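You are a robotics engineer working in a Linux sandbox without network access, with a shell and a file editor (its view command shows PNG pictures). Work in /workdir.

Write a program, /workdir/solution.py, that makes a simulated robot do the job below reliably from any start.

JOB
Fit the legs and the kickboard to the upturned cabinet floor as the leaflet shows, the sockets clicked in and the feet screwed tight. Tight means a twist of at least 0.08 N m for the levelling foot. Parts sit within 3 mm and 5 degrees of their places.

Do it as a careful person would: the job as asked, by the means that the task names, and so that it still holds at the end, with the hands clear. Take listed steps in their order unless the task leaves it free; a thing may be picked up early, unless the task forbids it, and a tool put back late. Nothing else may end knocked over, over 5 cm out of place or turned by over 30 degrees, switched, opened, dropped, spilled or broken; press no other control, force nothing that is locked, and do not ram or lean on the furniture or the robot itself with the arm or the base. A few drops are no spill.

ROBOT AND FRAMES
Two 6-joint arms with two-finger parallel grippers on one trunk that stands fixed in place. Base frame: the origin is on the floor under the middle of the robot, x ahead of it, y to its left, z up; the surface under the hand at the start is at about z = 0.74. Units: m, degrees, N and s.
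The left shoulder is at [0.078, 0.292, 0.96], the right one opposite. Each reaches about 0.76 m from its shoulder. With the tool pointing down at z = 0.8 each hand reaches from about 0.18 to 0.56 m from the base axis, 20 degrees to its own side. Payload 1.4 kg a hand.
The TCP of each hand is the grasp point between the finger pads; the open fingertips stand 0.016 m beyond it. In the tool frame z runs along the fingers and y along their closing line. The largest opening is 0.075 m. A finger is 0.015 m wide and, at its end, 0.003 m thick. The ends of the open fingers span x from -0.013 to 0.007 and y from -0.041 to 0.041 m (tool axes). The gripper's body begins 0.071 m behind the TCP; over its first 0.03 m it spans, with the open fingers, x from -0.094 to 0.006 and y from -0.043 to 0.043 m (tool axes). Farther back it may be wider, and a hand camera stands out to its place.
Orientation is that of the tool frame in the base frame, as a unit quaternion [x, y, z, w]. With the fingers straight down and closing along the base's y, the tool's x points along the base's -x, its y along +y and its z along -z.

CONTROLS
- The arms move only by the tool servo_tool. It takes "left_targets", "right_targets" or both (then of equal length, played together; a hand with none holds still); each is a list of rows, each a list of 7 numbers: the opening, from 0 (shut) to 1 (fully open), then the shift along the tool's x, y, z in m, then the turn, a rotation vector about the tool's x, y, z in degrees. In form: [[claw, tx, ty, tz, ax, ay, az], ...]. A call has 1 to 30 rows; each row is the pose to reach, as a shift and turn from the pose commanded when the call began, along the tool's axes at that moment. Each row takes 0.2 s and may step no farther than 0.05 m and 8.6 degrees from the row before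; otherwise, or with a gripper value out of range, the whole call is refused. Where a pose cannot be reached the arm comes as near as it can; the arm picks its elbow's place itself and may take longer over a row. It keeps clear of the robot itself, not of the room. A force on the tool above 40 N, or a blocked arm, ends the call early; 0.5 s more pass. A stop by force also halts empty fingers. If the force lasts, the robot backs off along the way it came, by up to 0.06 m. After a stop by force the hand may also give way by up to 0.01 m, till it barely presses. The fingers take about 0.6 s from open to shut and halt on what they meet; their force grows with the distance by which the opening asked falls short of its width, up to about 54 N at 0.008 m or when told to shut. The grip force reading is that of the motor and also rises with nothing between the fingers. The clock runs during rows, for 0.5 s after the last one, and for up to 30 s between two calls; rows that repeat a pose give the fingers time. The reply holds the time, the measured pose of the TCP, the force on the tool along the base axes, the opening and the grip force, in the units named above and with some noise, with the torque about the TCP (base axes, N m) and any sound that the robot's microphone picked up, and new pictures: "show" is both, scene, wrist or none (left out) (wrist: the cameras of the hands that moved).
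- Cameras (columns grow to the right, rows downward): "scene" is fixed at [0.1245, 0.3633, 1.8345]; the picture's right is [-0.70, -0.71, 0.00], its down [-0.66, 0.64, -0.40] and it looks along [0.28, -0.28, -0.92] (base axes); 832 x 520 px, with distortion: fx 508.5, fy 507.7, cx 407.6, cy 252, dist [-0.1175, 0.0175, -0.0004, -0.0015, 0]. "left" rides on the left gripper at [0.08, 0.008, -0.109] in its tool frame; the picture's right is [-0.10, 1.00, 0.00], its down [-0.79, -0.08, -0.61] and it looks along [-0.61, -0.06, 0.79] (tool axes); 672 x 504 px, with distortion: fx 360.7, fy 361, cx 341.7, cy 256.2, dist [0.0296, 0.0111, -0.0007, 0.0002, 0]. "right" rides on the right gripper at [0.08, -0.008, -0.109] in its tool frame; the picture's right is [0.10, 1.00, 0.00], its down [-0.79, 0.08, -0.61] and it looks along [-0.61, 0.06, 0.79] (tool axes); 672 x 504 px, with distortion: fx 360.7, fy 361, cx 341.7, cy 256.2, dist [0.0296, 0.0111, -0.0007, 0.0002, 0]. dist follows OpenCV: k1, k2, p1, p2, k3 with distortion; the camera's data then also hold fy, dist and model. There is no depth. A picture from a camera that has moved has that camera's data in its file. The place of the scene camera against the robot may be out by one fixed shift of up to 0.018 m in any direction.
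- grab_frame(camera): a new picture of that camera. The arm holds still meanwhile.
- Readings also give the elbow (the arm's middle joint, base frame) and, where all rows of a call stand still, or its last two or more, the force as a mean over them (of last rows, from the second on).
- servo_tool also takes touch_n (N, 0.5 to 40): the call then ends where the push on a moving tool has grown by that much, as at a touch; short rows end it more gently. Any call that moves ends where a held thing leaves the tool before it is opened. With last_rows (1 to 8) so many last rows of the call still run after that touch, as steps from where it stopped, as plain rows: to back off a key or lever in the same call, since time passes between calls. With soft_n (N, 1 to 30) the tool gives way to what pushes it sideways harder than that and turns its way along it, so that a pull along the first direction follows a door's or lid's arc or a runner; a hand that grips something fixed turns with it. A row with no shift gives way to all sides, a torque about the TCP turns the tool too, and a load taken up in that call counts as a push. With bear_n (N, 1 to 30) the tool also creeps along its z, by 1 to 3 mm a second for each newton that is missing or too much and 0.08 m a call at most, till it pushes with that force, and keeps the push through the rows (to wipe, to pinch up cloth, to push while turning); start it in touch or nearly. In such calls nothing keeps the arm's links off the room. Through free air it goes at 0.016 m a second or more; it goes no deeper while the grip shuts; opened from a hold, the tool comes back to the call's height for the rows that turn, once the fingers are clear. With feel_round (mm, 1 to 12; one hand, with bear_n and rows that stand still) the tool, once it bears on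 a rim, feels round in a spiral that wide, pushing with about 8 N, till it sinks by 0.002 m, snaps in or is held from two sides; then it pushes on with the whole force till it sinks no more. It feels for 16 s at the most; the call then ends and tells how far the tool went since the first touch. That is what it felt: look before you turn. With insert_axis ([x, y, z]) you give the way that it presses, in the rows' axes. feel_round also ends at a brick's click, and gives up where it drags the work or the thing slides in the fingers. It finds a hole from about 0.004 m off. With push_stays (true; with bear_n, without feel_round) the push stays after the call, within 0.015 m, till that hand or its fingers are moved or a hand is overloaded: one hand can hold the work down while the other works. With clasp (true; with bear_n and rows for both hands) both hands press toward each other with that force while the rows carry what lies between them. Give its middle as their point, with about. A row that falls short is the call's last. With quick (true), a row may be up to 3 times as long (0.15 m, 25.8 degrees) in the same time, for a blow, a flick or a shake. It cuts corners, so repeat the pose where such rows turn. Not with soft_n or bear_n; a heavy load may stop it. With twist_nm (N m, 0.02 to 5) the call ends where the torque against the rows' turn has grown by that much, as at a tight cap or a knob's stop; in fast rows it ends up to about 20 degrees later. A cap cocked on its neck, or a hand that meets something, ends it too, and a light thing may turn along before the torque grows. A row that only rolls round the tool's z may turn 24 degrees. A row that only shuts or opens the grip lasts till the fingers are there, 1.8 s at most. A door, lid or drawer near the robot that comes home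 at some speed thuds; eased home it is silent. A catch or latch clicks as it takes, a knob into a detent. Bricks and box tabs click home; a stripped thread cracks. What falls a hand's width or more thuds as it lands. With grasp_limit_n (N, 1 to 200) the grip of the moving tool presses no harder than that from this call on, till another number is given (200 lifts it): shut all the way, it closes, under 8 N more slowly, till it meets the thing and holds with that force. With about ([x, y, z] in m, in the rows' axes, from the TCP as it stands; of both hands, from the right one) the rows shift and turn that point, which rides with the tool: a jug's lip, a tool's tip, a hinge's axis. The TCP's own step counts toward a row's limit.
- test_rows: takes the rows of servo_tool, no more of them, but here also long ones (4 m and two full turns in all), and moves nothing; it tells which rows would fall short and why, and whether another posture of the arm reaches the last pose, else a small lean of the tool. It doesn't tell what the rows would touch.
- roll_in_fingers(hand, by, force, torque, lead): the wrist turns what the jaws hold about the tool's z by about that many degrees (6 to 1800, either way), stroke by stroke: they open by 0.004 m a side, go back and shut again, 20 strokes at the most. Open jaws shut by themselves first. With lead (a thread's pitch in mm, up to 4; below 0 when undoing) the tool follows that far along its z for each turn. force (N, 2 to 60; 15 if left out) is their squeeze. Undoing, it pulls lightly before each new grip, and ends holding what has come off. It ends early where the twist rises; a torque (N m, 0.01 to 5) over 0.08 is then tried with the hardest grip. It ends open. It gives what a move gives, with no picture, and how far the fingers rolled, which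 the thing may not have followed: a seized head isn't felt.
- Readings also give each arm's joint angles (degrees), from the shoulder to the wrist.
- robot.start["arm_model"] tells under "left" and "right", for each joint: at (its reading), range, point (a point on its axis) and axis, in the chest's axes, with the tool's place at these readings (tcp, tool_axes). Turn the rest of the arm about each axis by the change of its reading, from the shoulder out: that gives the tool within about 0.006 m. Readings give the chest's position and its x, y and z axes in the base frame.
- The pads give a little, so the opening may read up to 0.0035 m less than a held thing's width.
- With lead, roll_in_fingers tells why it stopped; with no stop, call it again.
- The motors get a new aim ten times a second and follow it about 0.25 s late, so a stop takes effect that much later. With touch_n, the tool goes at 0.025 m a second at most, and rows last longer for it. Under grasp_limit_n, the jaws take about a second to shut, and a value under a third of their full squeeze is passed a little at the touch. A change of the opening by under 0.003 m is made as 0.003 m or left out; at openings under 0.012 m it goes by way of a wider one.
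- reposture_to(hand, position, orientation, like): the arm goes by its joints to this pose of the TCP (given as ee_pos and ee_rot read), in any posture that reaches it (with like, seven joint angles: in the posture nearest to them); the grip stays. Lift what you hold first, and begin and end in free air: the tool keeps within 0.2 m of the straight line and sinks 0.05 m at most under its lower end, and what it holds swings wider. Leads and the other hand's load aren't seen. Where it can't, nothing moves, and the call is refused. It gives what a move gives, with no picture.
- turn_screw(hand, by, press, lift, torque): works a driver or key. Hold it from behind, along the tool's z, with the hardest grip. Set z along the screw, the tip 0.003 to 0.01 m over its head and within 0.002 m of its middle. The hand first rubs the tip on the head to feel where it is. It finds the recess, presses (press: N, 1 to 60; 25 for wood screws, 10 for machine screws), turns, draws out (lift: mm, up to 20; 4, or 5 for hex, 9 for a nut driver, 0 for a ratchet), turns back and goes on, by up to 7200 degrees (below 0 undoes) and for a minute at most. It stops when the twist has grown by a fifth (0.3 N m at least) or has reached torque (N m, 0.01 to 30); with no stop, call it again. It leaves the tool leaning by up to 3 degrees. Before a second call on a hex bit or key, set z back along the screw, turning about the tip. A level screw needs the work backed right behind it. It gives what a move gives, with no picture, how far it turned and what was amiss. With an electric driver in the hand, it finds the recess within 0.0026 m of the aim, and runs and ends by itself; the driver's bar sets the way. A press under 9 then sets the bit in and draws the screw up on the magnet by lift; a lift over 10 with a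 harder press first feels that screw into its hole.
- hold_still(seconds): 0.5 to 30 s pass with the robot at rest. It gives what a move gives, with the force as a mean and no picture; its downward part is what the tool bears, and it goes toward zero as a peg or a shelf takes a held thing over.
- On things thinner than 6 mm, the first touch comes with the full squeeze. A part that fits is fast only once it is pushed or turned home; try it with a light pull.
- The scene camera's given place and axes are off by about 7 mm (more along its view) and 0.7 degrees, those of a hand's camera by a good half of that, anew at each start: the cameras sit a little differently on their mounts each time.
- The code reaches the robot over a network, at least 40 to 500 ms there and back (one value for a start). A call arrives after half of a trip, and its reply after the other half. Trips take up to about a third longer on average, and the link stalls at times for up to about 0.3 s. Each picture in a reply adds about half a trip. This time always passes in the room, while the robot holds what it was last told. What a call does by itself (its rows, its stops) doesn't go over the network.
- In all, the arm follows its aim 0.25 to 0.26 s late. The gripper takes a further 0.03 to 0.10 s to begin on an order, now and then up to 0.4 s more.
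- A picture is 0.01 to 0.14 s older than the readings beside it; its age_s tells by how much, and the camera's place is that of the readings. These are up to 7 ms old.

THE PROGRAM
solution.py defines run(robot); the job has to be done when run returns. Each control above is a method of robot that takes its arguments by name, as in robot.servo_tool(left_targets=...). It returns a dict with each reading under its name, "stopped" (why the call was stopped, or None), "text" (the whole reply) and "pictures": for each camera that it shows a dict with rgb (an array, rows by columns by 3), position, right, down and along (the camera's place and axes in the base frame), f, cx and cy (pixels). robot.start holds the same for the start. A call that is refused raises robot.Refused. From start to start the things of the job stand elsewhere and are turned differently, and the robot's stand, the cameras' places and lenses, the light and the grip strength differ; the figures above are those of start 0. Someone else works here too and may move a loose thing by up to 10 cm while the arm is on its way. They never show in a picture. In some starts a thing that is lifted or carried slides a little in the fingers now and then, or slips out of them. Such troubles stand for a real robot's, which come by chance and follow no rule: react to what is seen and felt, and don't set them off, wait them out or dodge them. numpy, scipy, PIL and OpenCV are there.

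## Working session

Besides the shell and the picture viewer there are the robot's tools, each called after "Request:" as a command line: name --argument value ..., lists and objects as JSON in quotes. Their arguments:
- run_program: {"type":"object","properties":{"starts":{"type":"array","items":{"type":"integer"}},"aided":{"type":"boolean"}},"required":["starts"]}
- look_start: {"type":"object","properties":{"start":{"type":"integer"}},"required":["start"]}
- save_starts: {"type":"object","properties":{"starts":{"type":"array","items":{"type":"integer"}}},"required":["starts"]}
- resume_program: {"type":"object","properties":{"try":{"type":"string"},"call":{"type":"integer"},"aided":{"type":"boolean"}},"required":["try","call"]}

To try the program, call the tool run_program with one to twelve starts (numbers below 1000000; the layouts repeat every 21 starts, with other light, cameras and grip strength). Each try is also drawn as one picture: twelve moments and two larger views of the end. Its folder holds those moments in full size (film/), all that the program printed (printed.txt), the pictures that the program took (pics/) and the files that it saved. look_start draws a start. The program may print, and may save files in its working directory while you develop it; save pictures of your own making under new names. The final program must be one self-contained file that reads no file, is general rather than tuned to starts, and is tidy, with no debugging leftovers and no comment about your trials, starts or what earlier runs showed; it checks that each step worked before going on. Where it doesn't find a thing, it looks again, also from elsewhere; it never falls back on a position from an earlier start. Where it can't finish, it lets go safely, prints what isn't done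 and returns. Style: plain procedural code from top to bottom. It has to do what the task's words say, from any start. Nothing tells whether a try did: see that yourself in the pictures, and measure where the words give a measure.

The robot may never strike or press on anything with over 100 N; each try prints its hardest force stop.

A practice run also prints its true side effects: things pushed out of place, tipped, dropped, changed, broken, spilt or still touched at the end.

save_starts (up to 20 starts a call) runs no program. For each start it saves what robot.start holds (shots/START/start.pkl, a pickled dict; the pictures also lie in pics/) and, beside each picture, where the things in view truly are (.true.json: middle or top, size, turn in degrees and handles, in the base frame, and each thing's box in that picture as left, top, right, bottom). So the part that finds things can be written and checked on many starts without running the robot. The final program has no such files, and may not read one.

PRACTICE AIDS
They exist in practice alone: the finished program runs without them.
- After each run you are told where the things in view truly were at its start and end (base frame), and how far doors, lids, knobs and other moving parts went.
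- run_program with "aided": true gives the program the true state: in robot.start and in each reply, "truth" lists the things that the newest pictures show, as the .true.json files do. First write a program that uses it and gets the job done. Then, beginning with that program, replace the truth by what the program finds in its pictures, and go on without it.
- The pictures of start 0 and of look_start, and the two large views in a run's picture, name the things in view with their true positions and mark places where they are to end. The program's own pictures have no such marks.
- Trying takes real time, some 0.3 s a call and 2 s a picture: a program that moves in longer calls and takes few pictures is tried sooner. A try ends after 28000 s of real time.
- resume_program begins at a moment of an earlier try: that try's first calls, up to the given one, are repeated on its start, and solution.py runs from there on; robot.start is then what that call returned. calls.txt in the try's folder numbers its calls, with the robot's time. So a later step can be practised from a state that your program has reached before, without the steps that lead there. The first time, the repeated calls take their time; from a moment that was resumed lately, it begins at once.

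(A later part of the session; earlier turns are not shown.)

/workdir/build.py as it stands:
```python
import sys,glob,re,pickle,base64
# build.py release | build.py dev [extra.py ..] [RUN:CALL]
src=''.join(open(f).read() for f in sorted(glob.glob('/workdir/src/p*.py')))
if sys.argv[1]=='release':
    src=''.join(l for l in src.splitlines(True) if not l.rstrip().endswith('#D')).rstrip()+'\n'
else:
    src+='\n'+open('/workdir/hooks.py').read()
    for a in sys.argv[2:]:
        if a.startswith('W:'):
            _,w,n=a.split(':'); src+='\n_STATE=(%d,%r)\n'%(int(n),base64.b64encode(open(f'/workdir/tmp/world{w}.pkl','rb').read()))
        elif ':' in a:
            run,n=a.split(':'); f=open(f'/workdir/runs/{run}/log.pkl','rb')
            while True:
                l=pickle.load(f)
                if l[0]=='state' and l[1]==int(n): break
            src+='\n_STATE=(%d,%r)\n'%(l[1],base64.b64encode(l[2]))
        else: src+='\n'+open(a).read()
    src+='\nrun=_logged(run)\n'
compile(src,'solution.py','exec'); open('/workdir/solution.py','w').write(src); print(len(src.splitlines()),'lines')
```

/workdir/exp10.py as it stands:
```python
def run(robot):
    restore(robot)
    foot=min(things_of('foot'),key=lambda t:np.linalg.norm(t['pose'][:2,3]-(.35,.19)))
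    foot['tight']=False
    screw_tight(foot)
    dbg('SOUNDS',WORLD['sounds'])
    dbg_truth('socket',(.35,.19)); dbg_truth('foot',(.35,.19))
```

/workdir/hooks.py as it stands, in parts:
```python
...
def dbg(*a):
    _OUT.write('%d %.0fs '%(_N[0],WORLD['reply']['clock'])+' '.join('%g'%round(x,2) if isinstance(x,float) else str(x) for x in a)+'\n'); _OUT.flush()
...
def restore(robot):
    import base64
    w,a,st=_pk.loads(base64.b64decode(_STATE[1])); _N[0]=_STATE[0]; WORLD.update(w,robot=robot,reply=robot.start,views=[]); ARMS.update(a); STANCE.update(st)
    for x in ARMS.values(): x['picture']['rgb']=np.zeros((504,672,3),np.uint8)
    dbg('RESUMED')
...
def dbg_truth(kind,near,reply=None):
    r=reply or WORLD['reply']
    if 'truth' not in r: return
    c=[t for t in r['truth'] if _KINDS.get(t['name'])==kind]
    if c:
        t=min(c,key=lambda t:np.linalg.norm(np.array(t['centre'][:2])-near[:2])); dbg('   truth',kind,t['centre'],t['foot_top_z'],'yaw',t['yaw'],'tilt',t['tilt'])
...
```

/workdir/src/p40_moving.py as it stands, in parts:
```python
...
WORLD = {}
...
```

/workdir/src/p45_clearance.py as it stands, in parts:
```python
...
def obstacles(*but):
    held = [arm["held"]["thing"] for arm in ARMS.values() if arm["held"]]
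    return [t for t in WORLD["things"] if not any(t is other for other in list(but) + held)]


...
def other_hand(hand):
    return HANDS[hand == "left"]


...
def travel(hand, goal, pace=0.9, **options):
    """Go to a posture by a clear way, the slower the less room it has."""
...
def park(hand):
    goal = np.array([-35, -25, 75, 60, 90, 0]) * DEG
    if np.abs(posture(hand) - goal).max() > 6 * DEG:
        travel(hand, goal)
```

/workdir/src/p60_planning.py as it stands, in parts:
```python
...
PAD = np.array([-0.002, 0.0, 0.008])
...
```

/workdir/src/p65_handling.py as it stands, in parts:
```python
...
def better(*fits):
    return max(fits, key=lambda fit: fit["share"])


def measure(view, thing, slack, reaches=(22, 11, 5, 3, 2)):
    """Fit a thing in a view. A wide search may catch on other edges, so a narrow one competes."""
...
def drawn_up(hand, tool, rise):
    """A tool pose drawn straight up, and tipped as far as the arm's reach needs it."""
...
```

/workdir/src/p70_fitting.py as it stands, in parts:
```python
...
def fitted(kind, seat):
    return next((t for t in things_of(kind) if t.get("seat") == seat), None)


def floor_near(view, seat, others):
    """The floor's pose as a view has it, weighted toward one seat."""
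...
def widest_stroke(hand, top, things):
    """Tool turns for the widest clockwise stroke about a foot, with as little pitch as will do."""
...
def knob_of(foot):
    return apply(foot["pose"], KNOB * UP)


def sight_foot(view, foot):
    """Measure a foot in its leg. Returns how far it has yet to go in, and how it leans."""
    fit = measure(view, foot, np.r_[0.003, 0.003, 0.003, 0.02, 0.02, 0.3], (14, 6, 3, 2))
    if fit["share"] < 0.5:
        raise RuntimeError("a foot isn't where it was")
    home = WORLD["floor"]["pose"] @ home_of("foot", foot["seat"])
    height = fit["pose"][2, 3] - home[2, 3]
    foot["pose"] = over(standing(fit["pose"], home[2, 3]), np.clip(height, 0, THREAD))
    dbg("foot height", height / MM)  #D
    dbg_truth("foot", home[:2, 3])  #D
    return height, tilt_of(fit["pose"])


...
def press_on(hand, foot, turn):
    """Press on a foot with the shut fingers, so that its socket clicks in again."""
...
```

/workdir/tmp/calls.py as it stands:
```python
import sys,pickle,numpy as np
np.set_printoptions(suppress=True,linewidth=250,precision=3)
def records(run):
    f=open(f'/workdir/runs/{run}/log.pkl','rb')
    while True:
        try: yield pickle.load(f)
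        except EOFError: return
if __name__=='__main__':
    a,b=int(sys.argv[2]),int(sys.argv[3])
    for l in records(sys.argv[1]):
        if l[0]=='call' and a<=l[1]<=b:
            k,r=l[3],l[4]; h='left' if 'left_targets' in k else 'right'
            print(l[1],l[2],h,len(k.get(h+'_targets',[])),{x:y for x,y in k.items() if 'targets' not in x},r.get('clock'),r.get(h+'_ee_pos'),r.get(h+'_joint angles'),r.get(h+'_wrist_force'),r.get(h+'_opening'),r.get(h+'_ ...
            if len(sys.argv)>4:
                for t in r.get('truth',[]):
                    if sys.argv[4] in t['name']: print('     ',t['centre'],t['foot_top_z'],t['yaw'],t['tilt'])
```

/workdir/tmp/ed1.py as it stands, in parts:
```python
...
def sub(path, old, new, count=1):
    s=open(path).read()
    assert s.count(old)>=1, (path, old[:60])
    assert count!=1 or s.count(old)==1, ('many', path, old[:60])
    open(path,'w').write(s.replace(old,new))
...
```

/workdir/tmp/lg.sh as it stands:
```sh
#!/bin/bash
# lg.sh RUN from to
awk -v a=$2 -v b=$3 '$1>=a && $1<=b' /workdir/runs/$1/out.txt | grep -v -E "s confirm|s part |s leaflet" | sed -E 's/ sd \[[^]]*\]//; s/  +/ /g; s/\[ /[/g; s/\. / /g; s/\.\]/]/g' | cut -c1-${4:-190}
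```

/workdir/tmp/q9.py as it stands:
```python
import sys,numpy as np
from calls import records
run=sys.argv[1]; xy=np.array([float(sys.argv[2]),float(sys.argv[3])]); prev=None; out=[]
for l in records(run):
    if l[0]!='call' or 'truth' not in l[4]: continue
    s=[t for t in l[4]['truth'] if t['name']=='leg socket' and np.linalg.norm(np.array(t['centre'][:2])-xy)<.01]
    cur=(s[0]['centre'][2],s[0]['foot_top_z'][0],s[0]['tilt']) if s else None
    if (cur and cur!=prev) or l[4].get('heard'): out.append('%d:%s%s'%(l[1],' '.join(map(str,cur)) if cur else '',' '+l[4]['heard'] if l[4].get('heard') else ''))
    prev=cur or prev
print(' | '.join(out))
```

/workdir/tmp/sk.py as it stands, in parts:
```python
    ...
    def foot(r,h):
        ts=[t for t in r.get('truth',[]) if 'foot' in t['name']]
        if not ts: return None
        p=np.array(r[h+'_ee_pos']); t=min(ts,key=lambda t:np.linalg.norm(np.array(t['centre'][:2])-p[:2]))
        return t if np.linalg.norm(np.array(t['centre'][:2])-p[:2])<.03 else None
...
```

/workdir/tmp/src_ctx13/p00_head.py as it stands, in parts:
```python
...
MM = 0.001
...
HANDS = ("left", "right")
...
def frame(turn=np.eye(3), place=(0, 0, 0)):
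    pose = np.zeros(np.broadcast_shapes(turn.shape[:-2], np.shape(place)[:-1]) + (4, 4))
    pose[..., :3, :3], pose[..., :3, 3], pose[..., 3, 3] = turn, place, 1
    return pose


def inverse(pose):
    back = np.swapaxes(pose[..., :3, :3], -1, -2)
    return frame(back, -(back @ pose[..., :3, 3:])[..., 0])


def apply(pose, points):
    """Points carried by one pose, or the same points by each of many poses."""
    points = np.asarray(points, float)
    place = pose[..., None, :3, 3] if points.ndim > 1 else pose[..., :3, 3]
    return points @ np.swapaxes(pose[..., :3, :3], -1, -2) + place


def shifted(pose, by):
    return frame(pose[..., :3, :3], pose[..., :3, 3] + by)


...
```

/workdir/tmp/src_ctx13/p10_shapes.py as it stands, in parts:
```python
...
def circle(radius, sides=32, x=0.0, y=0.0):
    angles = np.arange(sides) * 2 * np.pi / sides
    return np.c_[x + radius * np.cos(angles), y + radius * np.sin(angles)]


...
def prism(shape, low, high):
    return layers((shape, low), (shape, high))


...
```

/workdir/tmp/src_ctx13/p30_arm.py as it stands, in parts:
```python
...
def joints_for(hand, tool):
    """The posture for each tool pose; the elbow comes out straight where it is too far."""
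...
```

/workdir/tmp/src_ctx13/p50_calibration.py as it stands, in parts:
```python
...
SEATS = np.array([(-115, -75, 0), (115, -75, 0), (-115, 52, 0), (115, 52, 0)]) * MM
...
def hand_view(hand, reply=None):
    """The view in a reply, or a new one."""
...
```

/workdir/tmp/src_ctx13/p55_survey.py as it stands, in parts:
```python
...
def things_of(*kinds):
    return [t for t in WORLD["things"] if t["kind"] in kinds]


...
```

```bash
cd /workdir/tmp; export OMP_NUM_THREADS=1 OPENBLAS_NUM_THREADS=1; cat > e.py <<'E'
from ed1 import *
P='/workdir/src/'
sub(P+'p70_fitting.py','''    fit = measure(view, foot, np.r_[0.003, 0.003, 0.003, 0.02, 0.02, 0.3], (14, 6, 3, 2))
    if fit["share"] < 0.5:
''','''    slack = np.r_[0.003, 0.003, 0.003, 0.02, 0.02, 0.3]
    fit = measure(view, foot, slack, (14, 6, 3, 2))
    for shift in prism(circle(0.006, 6), 0, 0)[:6]:
        if fit["share"] < 0.7:
            start = dict(foot, pose=shifted(foot["pose"], shift))
            fit = better(fit, measure(view, start, slack, (22, 11, 5, 3, 2)))
    if fit["share"] < 0.5:
''')
E
python3 e.py; sed -n 1,45p ../src/p10_shapes.py; cd ..; python3 build.py dev exp10.py 040_start45:687
```

```text
# ---------------------------------------------------------------- shapes (in mm, z up from the base)

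TOP, BLACK, GREY, WHITE, GREEN, WOOD, VOID, HOLE, HAND, RIM = range(10)


def solid(points, material, traced=True, sparse=1.0):
    """A convex piece with its faces and edges."""
    points = np.asarray(points, float) * MM
    hull = ConvexHull(points)
    edges, between = [], []
    for face, (corners, neighbours) in enumerate(zip(hull.simplices, hull.neighbors)):
        for k, other in enumerate(neighbours):
            if face < other and hull.equations[face, :3] @ hull.equations[other, :3] < 1 - 1e-9:
                edges.append(points[np.delete(corners, k)])
                between.append((face, other))
    middle = points.mean(0)
    return {"points": points[hull.vertices], "faces": hull.equations, "edges": np.array(edges),
            "between": np.array(between), "planes": np.unique(hull.equations.round(8), axis=0),
            "middle": middle, "radius": np.linalg.norm(points - middle, axis=1).max(),
            "material": material, "traced": traced, "sparse": sparse}


def circle(radius, sides=32, x=0.0, y=0.0):
    angles = np.arange(sides) * 2 * np.pi / sides
    return np.c_[x + radius * np.cos(angles), y + radius * np.sin(angles)]


def rounded(half, radius, steps):
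    """A square with rounded corners; with two steps they are cut off."""
    angles = np.linspace(0, np.pi / 2, steps)
    corner = half - radius + radius * np.c_[np.cos(angles), np.sin(angles)]
    return np.vstack([corner * (sx, sy) for sx in (-1, 1) for sy in (-1, 1)])


def layers(*pairs):
    return np.vstack([np.c_[shape, np.full(len(shape), z)] for shape, z in pairs])


def prism(shape, low, high):
    return layers((shape, low), (shape, high))


def box(xs, ys, zs):
    return [(x, y, z) for x in xs for y in ys for z in zs]

2933 lines
```

Request:
resume_program --try "040_start45" --call 687 --aided true

```text
start 45: the program ran to its end; ended at 1865 s after 12 calls; force stops 0; side effects: none; picture: runs/042_start45/film.png
truly, at the start (base frame, m): cabinet floor middle [0.43, 0.08, 0.748], turned -90.0 degrees; cabinet leg middle [0.688, 0.169, 0.787], turned 151.0 degrees; cabinet leg middle [0.681, 0.384, 0.787], turned 151.0 degrees; cabinet leg middle [0.358, 0.543, 0.787], turned 21.0 degrees; cabinet leg middle [0.4, 0.426, 0.787], turned -60.0 degrees; plinth clip middle [0.369, -0.245, 0.748], turned 7.0 degrees; plinth clip middle [0.284, -0.206, 0.748], turned -36.0 degrees; green kickboard middle [0.609, 0.08, 0.803], turned -90.0 degrees; leg socket middle [0.5, 0.549, 0.759], turned 121.0 degrees; levelling foot middle [0.484, -0.125, 0.772], turned 51.0 degrees; leg socket middle [0.396, 0.334, 0.759], turned -59.0 degrees; levelling foot middle [0.69, -0.094, 0.772], turned -87.0 degrees; leg socket middle [0.72, 0.25, 0.759], turned 175.0 degrees; levelling foot middle [0.475, -0.365, 0.772], turned -132.0 degrees; leg socket middle [0.328, 0.446, 0.759], turned 8.0 degrees; levelling foot middle [0.656,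 -0.285, 0.772], turned -75.0 degrees
truly, at the end (base frame, m): cabinet floor middle [0.43, 0.079, 0.748], turned -90.0 degrees; cabinet leg middle [0.355, 0.192, 0.81], turned 87.0 degrees; cabinet leg middle [0.355, -0.036, 0.808], turned 0.0 degrees; cabinet leg middle [0.482, 0.194, 0.809], turned -92.0 degrees; plinth clip middle [0.493, 0.195, 0.792], turned -88.0 degrees; green kickboard middle [0.609, 0.08, 0.803], turned -90.0 degrees; leg socket middle [0.482, 0.194, 0.765], turned 90.0 degrees; levelling foot middle [0.482, -0.036, 0.858], turned -1.0 degrees; leg socket middle [0.355, -0.036, 0.765], turned -90.0 degrees; levelling foot middle [0.482, 0.194, 0.858], turned 178.0 degrees; leg socket middle [0.482, -0.036, 0.765], turned 90.0 degrees; levelling foot middle [0.475, -0.365, 0.772], turned -132.0 degrees; leg socket middle [0.355, 0.194, 0.767], turned 0.0 degrees; levelling foot middle [0.354, 0.189, 0.86], turned -33.0 degrees
```

```bash
cd /workdir; bash tmp/lg.sh 042_start45 680 720 200 2>/dev/null || (cd tmp; bash lg.sh 042_start45 680 720 200)
```

```text
687 1842s RESUMED
687 1842s STROKE left 27 0
688 1842s resync l [0.2 -1.2 -1.1 1.4 -0.1 -0.4] [0 0.1 -0 -0.1 0.1 -0 ]
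689 1848s fit m foot 0.28 30 d [-4.6 -0.8 7.7 -0.2 -0.9 -2.6] at [346.7 195.1 834 ] -92.6 0.9
689 1848s fit m foot 0.95 104 d [-8.4 -6.1 2.8 1.3 -1.1 -3.5] at [348.9 189.7 829.1] -93.5 1.7
689 1848s foot height 2.83
689 1848s truth foot [0.354, 0.189, 0.86] [0.826, 0.893] yaw -33 tilt 3
690 1848s resync l [-0.5 1.2 1.3 -1.3 0.9 0.9] [0.1 -0.1 -0 0 -0.2 0.1]
692 1854s fit m foot 0.92 133 d [-0.5 -1.4 1.2 1.9 0.3 0.8] at [348.3 188.3 830.3] -92.7 1.9
692 1854s foot height 4.03
692 1854s truth foot [0.354, 0.189, 0.86] [0.826, 0.893] yaw -33 tilt 3
693 1856s shut l tcp [349 186.9 891.6] lag [-0.2 -0.8 0.1 -0.6 0.5 0.4] F [2.7 -0.7 0.1] T [-0.01, 0.14, -0.03] o 53.4 5.9
694 1856s ! servo_tool {'stopped': 'stopped in row 4 (left hand): the torque grew by the amount asked; the commanded pose is now the measured one', 'stopped in row 4 (left hand)': 'the torque grew by 
694 1858s turned l tcp [349.9 186.3 891.5] err [1.1 -0.8 0.2 0.2 0.5 21.2] lag [0 0 0 0 0 0] F [4.8 -0.1 2.5] T [0.05, -0.04, 0.07] o 53 15.9
696 1861s twist l tcp [349.8 186.5 891.5] err [0 0.6 0 -0 -0 3 ] lag [0.7 1.5 -2 1.1 0 -3.4] F [-1.9 1.7 0 ] T [-0.04, 0.0, 0.34] o 53 58.1
699 1865s fit m foot 0.97 115 d [-0.3 -0.5 0.6 1.6 0.2 -0.5] at [348.1 187.8 830.9] -93.2 1.6
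699 1865s foot height 4.6
699 1865s truth foot [0.354, 0.189, 0.86] [0.826, 0.893] yaw -33 tilt 3
699 1865s SOUNDS 
699 1865s truth socket [0.355, 0.194, 0.767] [0.746, 0.787] yaw 0 tilt 3
699 1865s truth foot [0.354, 0.189, 0.86] [0.826, 0.893] yaw -33 tilt 3
699 1865s STATE 
```

```bash
cd /workdir; cat > exp10.py <<'E'
def run(robot):
    restore(robot)
    for xy in ((.35,.19),(.478,.193),(.478,-.038)):
        foot=min(things_of('foot'),key=lambda t:np.linalg.norm(t['pose'][:2,3]-xy))
        things = obstacles(foot, fitted("leg", foot["seat"]))
        _, hand, turns = max((widest_stroke(hand, knob_of(foot), things) for hand in HANDS), key=lambda stroke: stroke[0])
        park(other_hand(hand)); middle=len(turns)//2
        above = drawn_up(hand, frame(turns[middle], knob_of(foot)) @ frame(place=-PAD), 0.03)
        view=hand_view(hand,travel(hand, joints_for(hand, above), claw=1.0, rest=2, show="wrist"))
        sight_foot(view, foot)
        fl=floor_near(view,foot['seat'],[foot]); dbg('offset',(apply(inverse(fl),knob_of(foot))-SEATS[foot['seat']])/MM)
        press_on(hand,foot,turns[middle])
        dbg('SOUNDS',WORLD['sounds'])
        view=hand_view(hand,travel(hand, joints_for(hand, above), claw=1.0, rest=2, show="wrist"))
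        sight_foot(view, foot)
        fl=floor_near(view,foot['seat'],[foot]); dbg('offset',(apply(inverse(fl),knob_of(foot))-SEATS[foot['seat']])/MM)
        dbg_truth('socket',xy)
E
python3 build.py dev exp10.py 040_start45:687; grep -h "seated? foot" runs/040_*/out.txt | cut -d' ' -f5- | cut -c1-50 | paste - - -
```

```text
2943 lines
[ 0.1 -0.6 15.2 -2.4  0.2  0. ] 118.13	[ 1.9 -3.1 14.5  0.5 -1.2  0. ] 118.3	[ 2.6 -0.4 14.2  0.  -1.7  0. ] 148.12
[ 0.6 -1.9 14.9  0.6 -0.4 -0. ] 151.55	[ 2.3 -1.8 14.  -0.8 -1.2 -0. ] -178.14	[-1.2 -2.2 14.6 -2.   0.8 -0. ] 120.8
[ 1.8 -2.  14.6  0.1 -0.2  0. ] 120.45	[ 0.3  0.2 13.9 -0.8  0.8 -0. ] 49.12	[ 2.3 -2.8 15.1 -0.6 -1.1  0. ] -179.79
[-0.8 -1.6 15.2 -1.8  0.5 -0. ] 118.93	[ 1.4 -2.6 14.2  0.7 -0.7  0. ] 119.17	[ 1.  -1.  15.  -1.1 -1.1 -0. ] 120.06
[ 0.9 -1.7 14.8 -1.  -0.5  0. ] 31.58	[-1.5 -1.4 14.8 -1.   1.2 -0. ] 1.39	[ 1.8 -1.  15.2 -1.1 -0.8  0. ] 149.88
[ 1.2 -0.9 14.1 -0.6 -1.   0. ] 120.94	[ 1.6 -2.  14.4 -1.  -1.  -0. ] 119.01	[ 2.5 -2.3 15.4 -1.2 -0.8  0. ] -178.96
[ 1.9 -1.6 14.7 -0.5 -0.6 -0. ] 119.36	[-1.3 -1.5 14.3 -1.1  0.8 -0. ] 118.85	[ 0.9 -0.1 13.2 -0.3 -0.8  0. ] 153.52
[-0.6 -2.1 14.7 -1.   0.5  0. ] 90.62	[ 1.9 -1.9 14.4 -1.8 -0.9  0. ] 151.37	[-0.4 -1.9 14.4 -0.7  0.5 -0. ] -119.23
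[-0.3 -2.6 15.3 -2.1  0.2 -0. ] 90.5	[ 1.2 -0.7 13.9 -0.9 -0.9  0. ] 147.14	[ 1.8  1.5 15.2  0.5 -0.4 -0. ] 179.71
[ 1.8 -1.8 14.2 -0.8 -0.3  0. ] 179.78	[-0.6 -1.3 14.9 -1.1  0.   0. ] 149.74	[ 1.9 -1.8 14.4 -0.8 -0.8  0. ] 118.35
[ 2.6 -0.6 14.1 -0.4 -0.7 -0. ] 88.29	[ 1.9 -1.5 15.2 -0.8 -0.7  0. ] 150.73	[ 1.7  0.4 13.5 -0.  -0.5 -0. ] -119.98
[-1.8 -0.3 13.9 -0.3  1.  -0. ] -0.3	[-3.  -0.5 14.7 -0.4  1.2 -0. ] -3.32	[-1.9  1.8 14.1  0.6  0.6 -0. ] -0.04
```

Request:
resume_program --try "040_start45" --call 687 --aided true

```text
start 45: the program ran to its end; ended at 1915 s after 43 calls; force stops 0; side effects: none; picture: runs/043_start45/film.png
truly, at the start (base frame, m): cabinet floor middle [0.43, 0.08, 0.748], turned -90.0 degrees; cabinet leg middle [0.688, 0.169, 0.787], turned 151.0 degrees; cabinet leg middle [0.681, 0.384, 0.787], turned 151.0 degrees; cabinet leg middle [0.358, 0.543, 0.787], turned 21.0 degrees; cabinet leg middle [0.4, 0.426, 0.787], turned -60.0 degrees; plinth clip middle [0.369, -0.245, 0.748], turned 7.0 degrees; plinth clip middle [0.284, -0.206, 0.748], turned -36.0 degrees; green kickboard middle [0.609, 0.08, 0.803], turned -90.0 degrees; leg socket middle [0.5, 0.549, 0.759], turned 121.0 degrees; levelling foot middle [0.484, -0.125, 0.772], turned 51.0 degrees; leg socket middle [0.396, 0.334, 0.759], turned -59.0 degrees; levelling foot middle [0.69, -0.094, 0.772], turned -87.0 degrees; leg socket middle [0.72, 0.25, 0.759], turned 175.0 degrees; levelling foot middle [0.475, -0.365, 0.772], turned -132.0 degrees; leg socket middle [0.328, 0.446, 0.759], turned 8.0 degrees; levelling foot middle [0.656, -0.285, 0.772], turned -75.0 degrees
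truly, at the end (base frame, m): cabinet floor middle [0.43, 0.079, 0.748], turned -90.0 degrees; cabinet leg middle [0.355, 0.193, 0.809], turned 88.0 degrees; cabinet leg middle [0.482, -0.035, 0.808], turned 178.0 degrees; cabinet leg middle [0.355, -0.036, 0.808], turned 0.0 degrees; cabinet leg middle [0.482, 0.194, 0.808], turned -92.0 degrees; plinth clip middle [0.492, 0.195, 0.792], turned -88.0 degrees; plinth clip middle [0.492, -0.036, 0.792], turned -92.0 degrees; green kickboard middle [0.609, 0.08, 0.803], turned -90.0 degrees; leg socket middle [0.482, 0.194, 0.765], turned 90.0 degrees; levelling foot middle [0.482, -0.036, 0.858], turned -1.0 degrees; leg socket middle [0.355, -0.036, 0.765], turned -90.0 degrees; levelling foot middle [0.482, 0.194, 0.858], turned 178.0 degrees; leg socket middle [0.482, -0.036, 0.765], turned 90.0 degrees; levelling foot middle [0.475, -0.365, 0.772], turned -132.0 degrees; leg socket middle [0.355, 0.194, 0.766], turned 0.0 degrees; levelling foot middle [0.355, 0.191, 0.859], turned -32.0 degrees
```

```bash
cd /workdir/tmp; bash lg.sh 043_start45 680 740 170 | grep -v resync; python3 q9.py 043_start45 0.355 0.194; python3 q9.py 043_start45 0.482 0.194;  python3 q9.py 043_start45 0.482 -0.036
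```

```text
687 1842s RESUMED
689 1848s fit m foot 0.29 31 d [-4.5 -0.8 7.7 -0.2 -0.9 -3.3] at [346.8 195 834 ] -93.3 1.0
689 1848s fit m foot 0.95 103 d [-8.8 -5.7 3 1.7 -0.7 -3.6] at [348.5 190.2 829.3] -93.6 1.8
689 1848s foot height 3.03
689 1848s truth foot [0.354, 0.189, 0.86] [0.826, 0.893] yaw -33 tilt 3
689 1848s fit floor holes 0.97 400 d [-1.5 -1.8 -1 0.1 -0.2 -0 ] at [349.8 194.1 755 ] -90.0 0.2
689 1848s offset [5.53 -2.43 129.34]
695 1857s pressed l tcp [344.7 189.4 906.1] err [-0.4 0.3 -3.2 0.1 0.2 0.1] lag [0.6 1.6 1.2 -1.8 1 0.8] F [-0.1 1 5.8] T [-0.07, 0.04, -0.07] o 0 42.3
696 1858s pressed l tcp [345 189.2 906.5] err [-0.1 0.1 -2.8 0 0.1 0.1] lag [0.4 0.8 0.5 -3.1 0.6 0.5] F [-1.8 1.2 4.3] T [-0.04, 0.11, 0.0] o 0 42.1
697 1859s pressed l tcp [344.4 190.1 904 ] err [-0.7 1 -5.3 0.4 0.3 0.1] lag [0.4 4.6 3.1 -5 0.4 0.4] F [0.1 0.4 19.2] T [-0.03, 0.0, 0.0] o 0 41.8
698 1860s pressed l tcp [344.3 190.4 904.2] err [-0.8 1.3 -5.1 0.5 0.3 0.1] lag [0.3 4.2 2.8 -5 -1.1 0.4] F [-1.6 1.5 19.1] T [0.03, -0.11, 0.01] o 0 42.8
699 1862s pressed l tcp [344.7 189 907.3] err [-0.5 -0.1 -2 -0.2 0.3 0.2] lag [0.4 -1.6 -1.1 0.7 -0.7 0.4] F [-0.5 0.3 -2.8] T [0.05, -0.07, -0.03] o 0 42.3
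700 1863s SOUNDS 
701 1865s fit m foot 0.96 104 d [1.6 3.5 -0.5 0.7 -0.2 1.9] at [348.6 191.9 828.8] -91.8 0.7
701 1865s foot height 2.51
701 1865s truth foot [0.355, 0.191, 0.859] [0.826, 0.892] yaw -32 tilt 2
701 1865s fit floor holes 0.98 394 d [0.2 0.3 -0.7 0 -0.2 -0 ] at [350 194.3 755.3] -90.1 0.2
701 1865s offset [2.06 -0.77 128.51]
701 1865s truth socket [0.355, 0.194, 0.766] [0.746, 0.786] yaw 0 tilt 2
702 1868s fit m foot 0.97 112 d [-2.3 -0.1 2 -0 0.2 -1.9] at [474.7 194.1 828.3] -91.9 0.2
702 1868s foot height 1.96
702 1868s truth foot [0.482, 0.194, 0.858] [0.826, 0.89] yaw 178 tilt 0
702 1868s fit floor holes 0.93 254 d [-1.3 -0.2 -0.6 0 0.1 0 ] at [475.7 194 755.4] -90.0 0.1
702 1868s offset [0.06 -2.46 127.86]
708 1876s pressed l tcp [471.8 194.4 905.8] err [0.3 -0 -2.5 -0.1 -0.1 0.1] lag [0.4 -1 1 -1.6 0.5 0.9] F [9.5 -1.8 4.1] T [-0.01, 0.08, -0.06] o 0 40.6
709 1878s pressed l tcp [470.7 194.7 903.2] err [-0.7 0.3 -5.1 0.1 0.5 -0 ] lag [0.3 4.6 0.5 -1.5 0.5 0.7] F [-8.3 2.6 8 ] T [-0.1, -0.06, 0.0] o 0 40.5
710 1879s pressed l tcp [470.7 195 902.6] err [-0.7 0.6 -5.6 0.1 0.4 0.1] lag [0.4 4.2 3 -5 0.5 0.5] F [5.5 -1 18.3] T [0.04, 0.09, -0.05] o 0 40.4
711 1880s pressed l tcp [470.2 194.5 901.4] err [-1.2 0.1 -6.8 0.1 0.5 0 ] lag [0.3 6.4 2.5 -4.8 0.5 0.5] F [-2.3 1.2 18.7] T [-0.05, 0.03, -0.05] o 0 40.2
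712 1882s pressed l tcp [472.4 194.1 908.8] err [1 -0.3 0.5 -0.1 -0.4 -0 ] lag [0.3 -1.7 -1 0.9 0.4 0.5] F [0 0.2 -2.5] T [-0.01, -0.06, 0.01] o 0 40.2
713 1883s SOUNDS 
715 1885s fit m foot 0.97 112 d [1.7 0.8 -0.1 -0 0.4 -0.6] at [475.1 194.7 828.1] -92.5 0.4
715 1885s foot height 1.85
715 1885s truth foot [0.482, 0.194, 0.858] [0.826, 0.89] yaw 178 tilt 0
715 1885s fit floor holes 0.94 252 d [0.6 0.6 -0.8 0.1 -0 0.1] at [476.3 194.6 755.2] -90.0 0.1
715 1885s offset [-0.93 -0.56 127.91]
715 1885s truth socket [0.482, 0.194, 0.765] [0.746, 0.784] yaw 90 tilt 0
717 1896s fit m foot 0.98 107 d [-1.6 -2.1 0.9 -1.2 0.6 -1.6] at [475 -37.5 827.2] -91.6 1.3
717 1896s foot height 0.89
717 1896s truth foot [0.482, -0.036, 0.858] [0.826, 0.89] yaw -1 tilt 0
717 1896s fit floor holes 0.89 240 d [-0.1 -0.3 -1.3 -0.1 0.1 0 ] at [476.4 -35.7 754.7] -89.9 0.1
717 1896s offset [2.29 -1.82 127.45]
723 1905s pressed r tcp [471.1 -41.1 905.7] err [0.7 -0.5 -0.7 -0 0.1 -0.1] lag [0.3 -0.9 2.1 -1.6 -0.9 0.4] F [7.3 4 4.8] T [-0.14, 0.03, 0.03] o 0 39.9
724 1906s pressed r tcp [469.4 -41.6 903.8] err [-1 -1 -2.6 -0.2 0.1 -0.1] lag [0.4 2.6 2.3 -0.6 -0.6 0.4] F [7.8 4 12.9] T [-0.09, 0.11, 0.04] o 0 39.5
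725 1907s pressed r tcp [469.4 -41.4 900.5] err [-1 -0.8 -6 -0.5 0.8 -0 ] lag [0.3 7.8 3.6 0.9 -0.4 0.4] F [-4.5 -3.9 19.3] T [0.01, 0.05, 0.02] o 0 39.3
726 1909s pressed r tcp [466.6 -42.6 898.6] err [-3.8 -2 -7.8 -0.6 1 0 ] lag [0.2 8.4 4.9 0 -0.4 0.4] F [4 1.9 26.8] T [-0.06, 0.11, 0.02] o 0 40.2
727 1910s pressed r tcp [471.9 -40.8 908.9] err [1.5 -0.2 2.5 0.3 -0.5 -0.1] lag [0.3 0.9 -0.9 0.8 -0.4 0.4] F [-8.7 -5.9 -2.8] T [0.01, -0.07, 0.02] o 0 39.5
728 1912s SOUNDS 
730 1915s fit m foot 0.99 117 d [0.1 0.8 -0.2 -1 0.6 -0 ] at [475 -37 827] -91.6 1.1
730 1915s foot height 0.7
730 1915s truth foot [0.482, -0.036, 0.858] [0.826, 0.89] yaw -1 tilt 0
730 1915s fit floor holes 0.89 271 d [0.1 -0 -1.1 -0 -0 -0 ] at [476.5 -35.7 754.9] -90.0 0.0
730 1915s offset [1.41 -1.43 127.1 ]
730 1915s truth socket [0.482, -0.036, 0.765] [0.746, 0.784] yaw 90 tilt 0
730 1915s STATE 
688:0.767 0.746 3 | 697:0.766 0.746 2
688:0.765 0.746 0
688:0.765 0.746 0
```

```bash
cd /workdir/tmp; grep -h -A1 "'heard': 'snap" ../runs/0[34]*/out.txt | grep "lower" | awk '{print $5}' | sort | uniq -c; for r in 040_start45 040_start42 040_start60; do bash lg.sh $r 0 200 150 | grep -E "lower -0 |snap" | cut -c1-140; done
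```

```text
    118 16
     31 22
      2 28
106 311s lower -0 8 err -1.5 -0.1 3.3 -0 0.3 -1.2 lag 0.3 4.7 2.4 -2 0.6 -1.8 F -2 -2 12 T 0.01 0.08 -0.38
107 311s ! servo_tool {'heard': 'snap'}
107 312s lower -0 16 err -2.4 -0.1 -3.8 -0 0.3 -1.2 lag 0.3 7.1 2.7 -0.7 0.5 -1.8 F -2 -1 19 T 0.06 -0.16 -0.37
133 369s lower -0 8 err -0.5 0.3 2.6 0.2 0.5 -0 lag -0.4 4 2.7 -2.5 -1 -0.2 F 1 -1 14 T 0.06 0 -0.03
134 369s ! servo_tool {'heard': 'snap'}
134 370s lower -0 16 err -1.2 0.3 -2.5 0.2 0.2 -0.1 lag -0.2 6.2 3 -1.2 -0.9 -0.1 F -3 1 20 T -0.03 -0.2 -0.06
179 508s lower -0 8 err -1.1 0.7 3.1 0.2 0.3 -0 lag -0.2 4.5 2.2 -1.9 -0.4 -0.3 F 1 -1 15 T 0.11 -0.07 -0.02
180 508s ! servo_tool {'heard': 'snap'}
180 509s lower -0 16 err -2.2 1 -2.4 0.1 0.3 -0.1 lag -0.2 6.6 2.6 -0.7 1.1 -0.2 F -2 1 20 T -0.08 -0.02 -0.01
196 546s lower -0 8 err -0.5 -0 3.7 0.1 0.4 -0 lag 0.4 3.4 2.2 -2.4 0.6 0.5 F -0 1 15 T 0.01 0.07 -0.02
197 546s ! servo_tool {'heard': 'snap'}
197 548s lower -0 16 err -1.3 -0.1 -1.2 0 0.4 0 lag 0.3 4.4 2.8 -1.4 0.6 0.4 F 1 1 19 T -0.03 0.05 -0.04
111 393s lower -0 8 err 0.8 -0.2 3.1 0.1 -0.1 -0.1 lag 0.2 3.5 2.2 -1.7 0.5 -0.2 F -1 1 14 T -0.03 0 0.06
112 393s ! servo_tool {'heard': 'snap'}
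112 395s lower -0 16 err -0.1 -0.3 -1.4 0 -0.2 -0.2 lag 0.1 5 2.6 -0.5 -0.8 -0.2 F 1 0 19 T 0.04 -0.07 0.04
130 439s lower -0 8 err -0.9 0 2.5 0.4 0 -0.5 lag 0.2 4.2 2.9 -2.1 -1.2 1.1 F 2 -2 14 T 0.09 0 -0.11
131 439s ! servo_tool {'heard': 'snap'}
131 440s lower -0 16 err -0.8 0.7 -2.9 0.3 -0 -0.5 lag -0.4 6.5 3.5 -1 -1.2 1.1 F -1 -0 19 T 0.2 -0.02 -0.24
160 507s lower -0 8 err 0.7 -0.2 2.4 -0 -0.2 0.2 lag -0.1 2.7 1.8 -1.8 -0.8 -0.7 F -1 -0 16 T 0.1 -0.08 0.06
161 507s ! servo_tool {'heard': 'snap'}
161 509s lower -0 16 err 0.2 0.1 -1.7 0 -0.1 0.2 lag -0.1 3.1 2.3 -0.7 -0.6 -0.8 F -0 -1 19 T 0.19 -0.21 0.14
181 560s lower -0 8 err -0.1 -0.1 3.2 0 -0 0 lag 0.6 4 1.9 -4.2 1.6 0.4 F 3 -3 14 T 0.03 0.06 -0.03
182 562s lower -0 16 err -0.4 -0.3 1.1 0.1 -0.1 -0 lag 0.3 6 2.7 -6.8 2.5 0.3 F 0 1 19 T 0.02 0.06 -0.01
183 562s ! servo_tool {'heard': 'snap'}
183 564s lower -0 22 err 0.1 0 -3.3 0.1 -0.2 0.1 lag -0.3 7.2 3.1 -8.3 3.3 0.2 F 1 -3 24 T 0.21 0.07 -0.07
96 357s lower -0 8 err -0.6 0.3 2.9 0.1 0.1 -0 lag -0.4 3.8 2.3 -2.1 -1 -0.8 F -0 -1 13 T 0.06 0.09 0.11
97 357s ! servo_tool {'heard': 'snap'}
97 359s lower -0 16 err -1.2 0.4 -2.8 0.1 0.3 -0 lag -0.2 5.2 3.1 -1.4 -0.4 -0.4 F 0 -1 19 T 0.15 -0.03 0.06
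138 462s lower -0 8 err -0.9 0 1.7 0.1 0.1 0.1 lag 0.1 4.5 2.2 -1.8 0.7 0.6 F 1 1 13 T -0.08 0.19 0.11
139 462s ! servo_tool {'heard': 'snap'}
139 464s lower -0 16 err -1.8 0.1 -4.8 -0.4 0.5 0.1 lag 0 6 4.3 -2 1 0.5 F 3 3 21 T -0.05 0.22 0.07
160 519s lower -0 8 err -0.2 0.1 3.2 0.1 0.1 -0.1 lag 0.3 3.1 2 -2.2 0.7 0.4 F -0 0 15 T 0.04 0.08 -0.01
161 520s lower -0 16 err -0.3 -0.2 -0.5 0 -0.2 -0 lag 0.2 4.1 2.3 -0.9 0.7 0.3 F 0 -0 19 T 0.05 0.08 -0.06
162 520s ! servo_tool {'heard': 'snap'}
162 522s lower -0 22 err -0.4 0.4 -2 0.3 0.5 -0.2 lag -0.4 4.3 1.7 0.5 0.7 0.4 F -4 -1 21 T 0.23 -0.32 -0.17
182 572s lower -0 8 err -0.7 0.5 3.4 0.2 0 -0.2 lag 0.2 4 2.2 -1.8 -1 0.4 F 1 -0 15 T 0.1 0.06 -0.07
183 574s lower -0 16 err -1.4 0.8 1 0.3 0.1 -0.2 lag 0.1 5.8 3.2 -1.4 -0.6 0.4 F 1 0 21 T 0.04 0.08 -0.05
184 574s ! servo_tool {'heard': 'snap'}
184 575s lower -0 22 err -1.8 1.4 -3 0.4 0.4 -0.1 lag -0.4 6.7 3.4 -0.9 -0.5 0.7 F -1 1 24 T -0.06 0.15 -0.11
```

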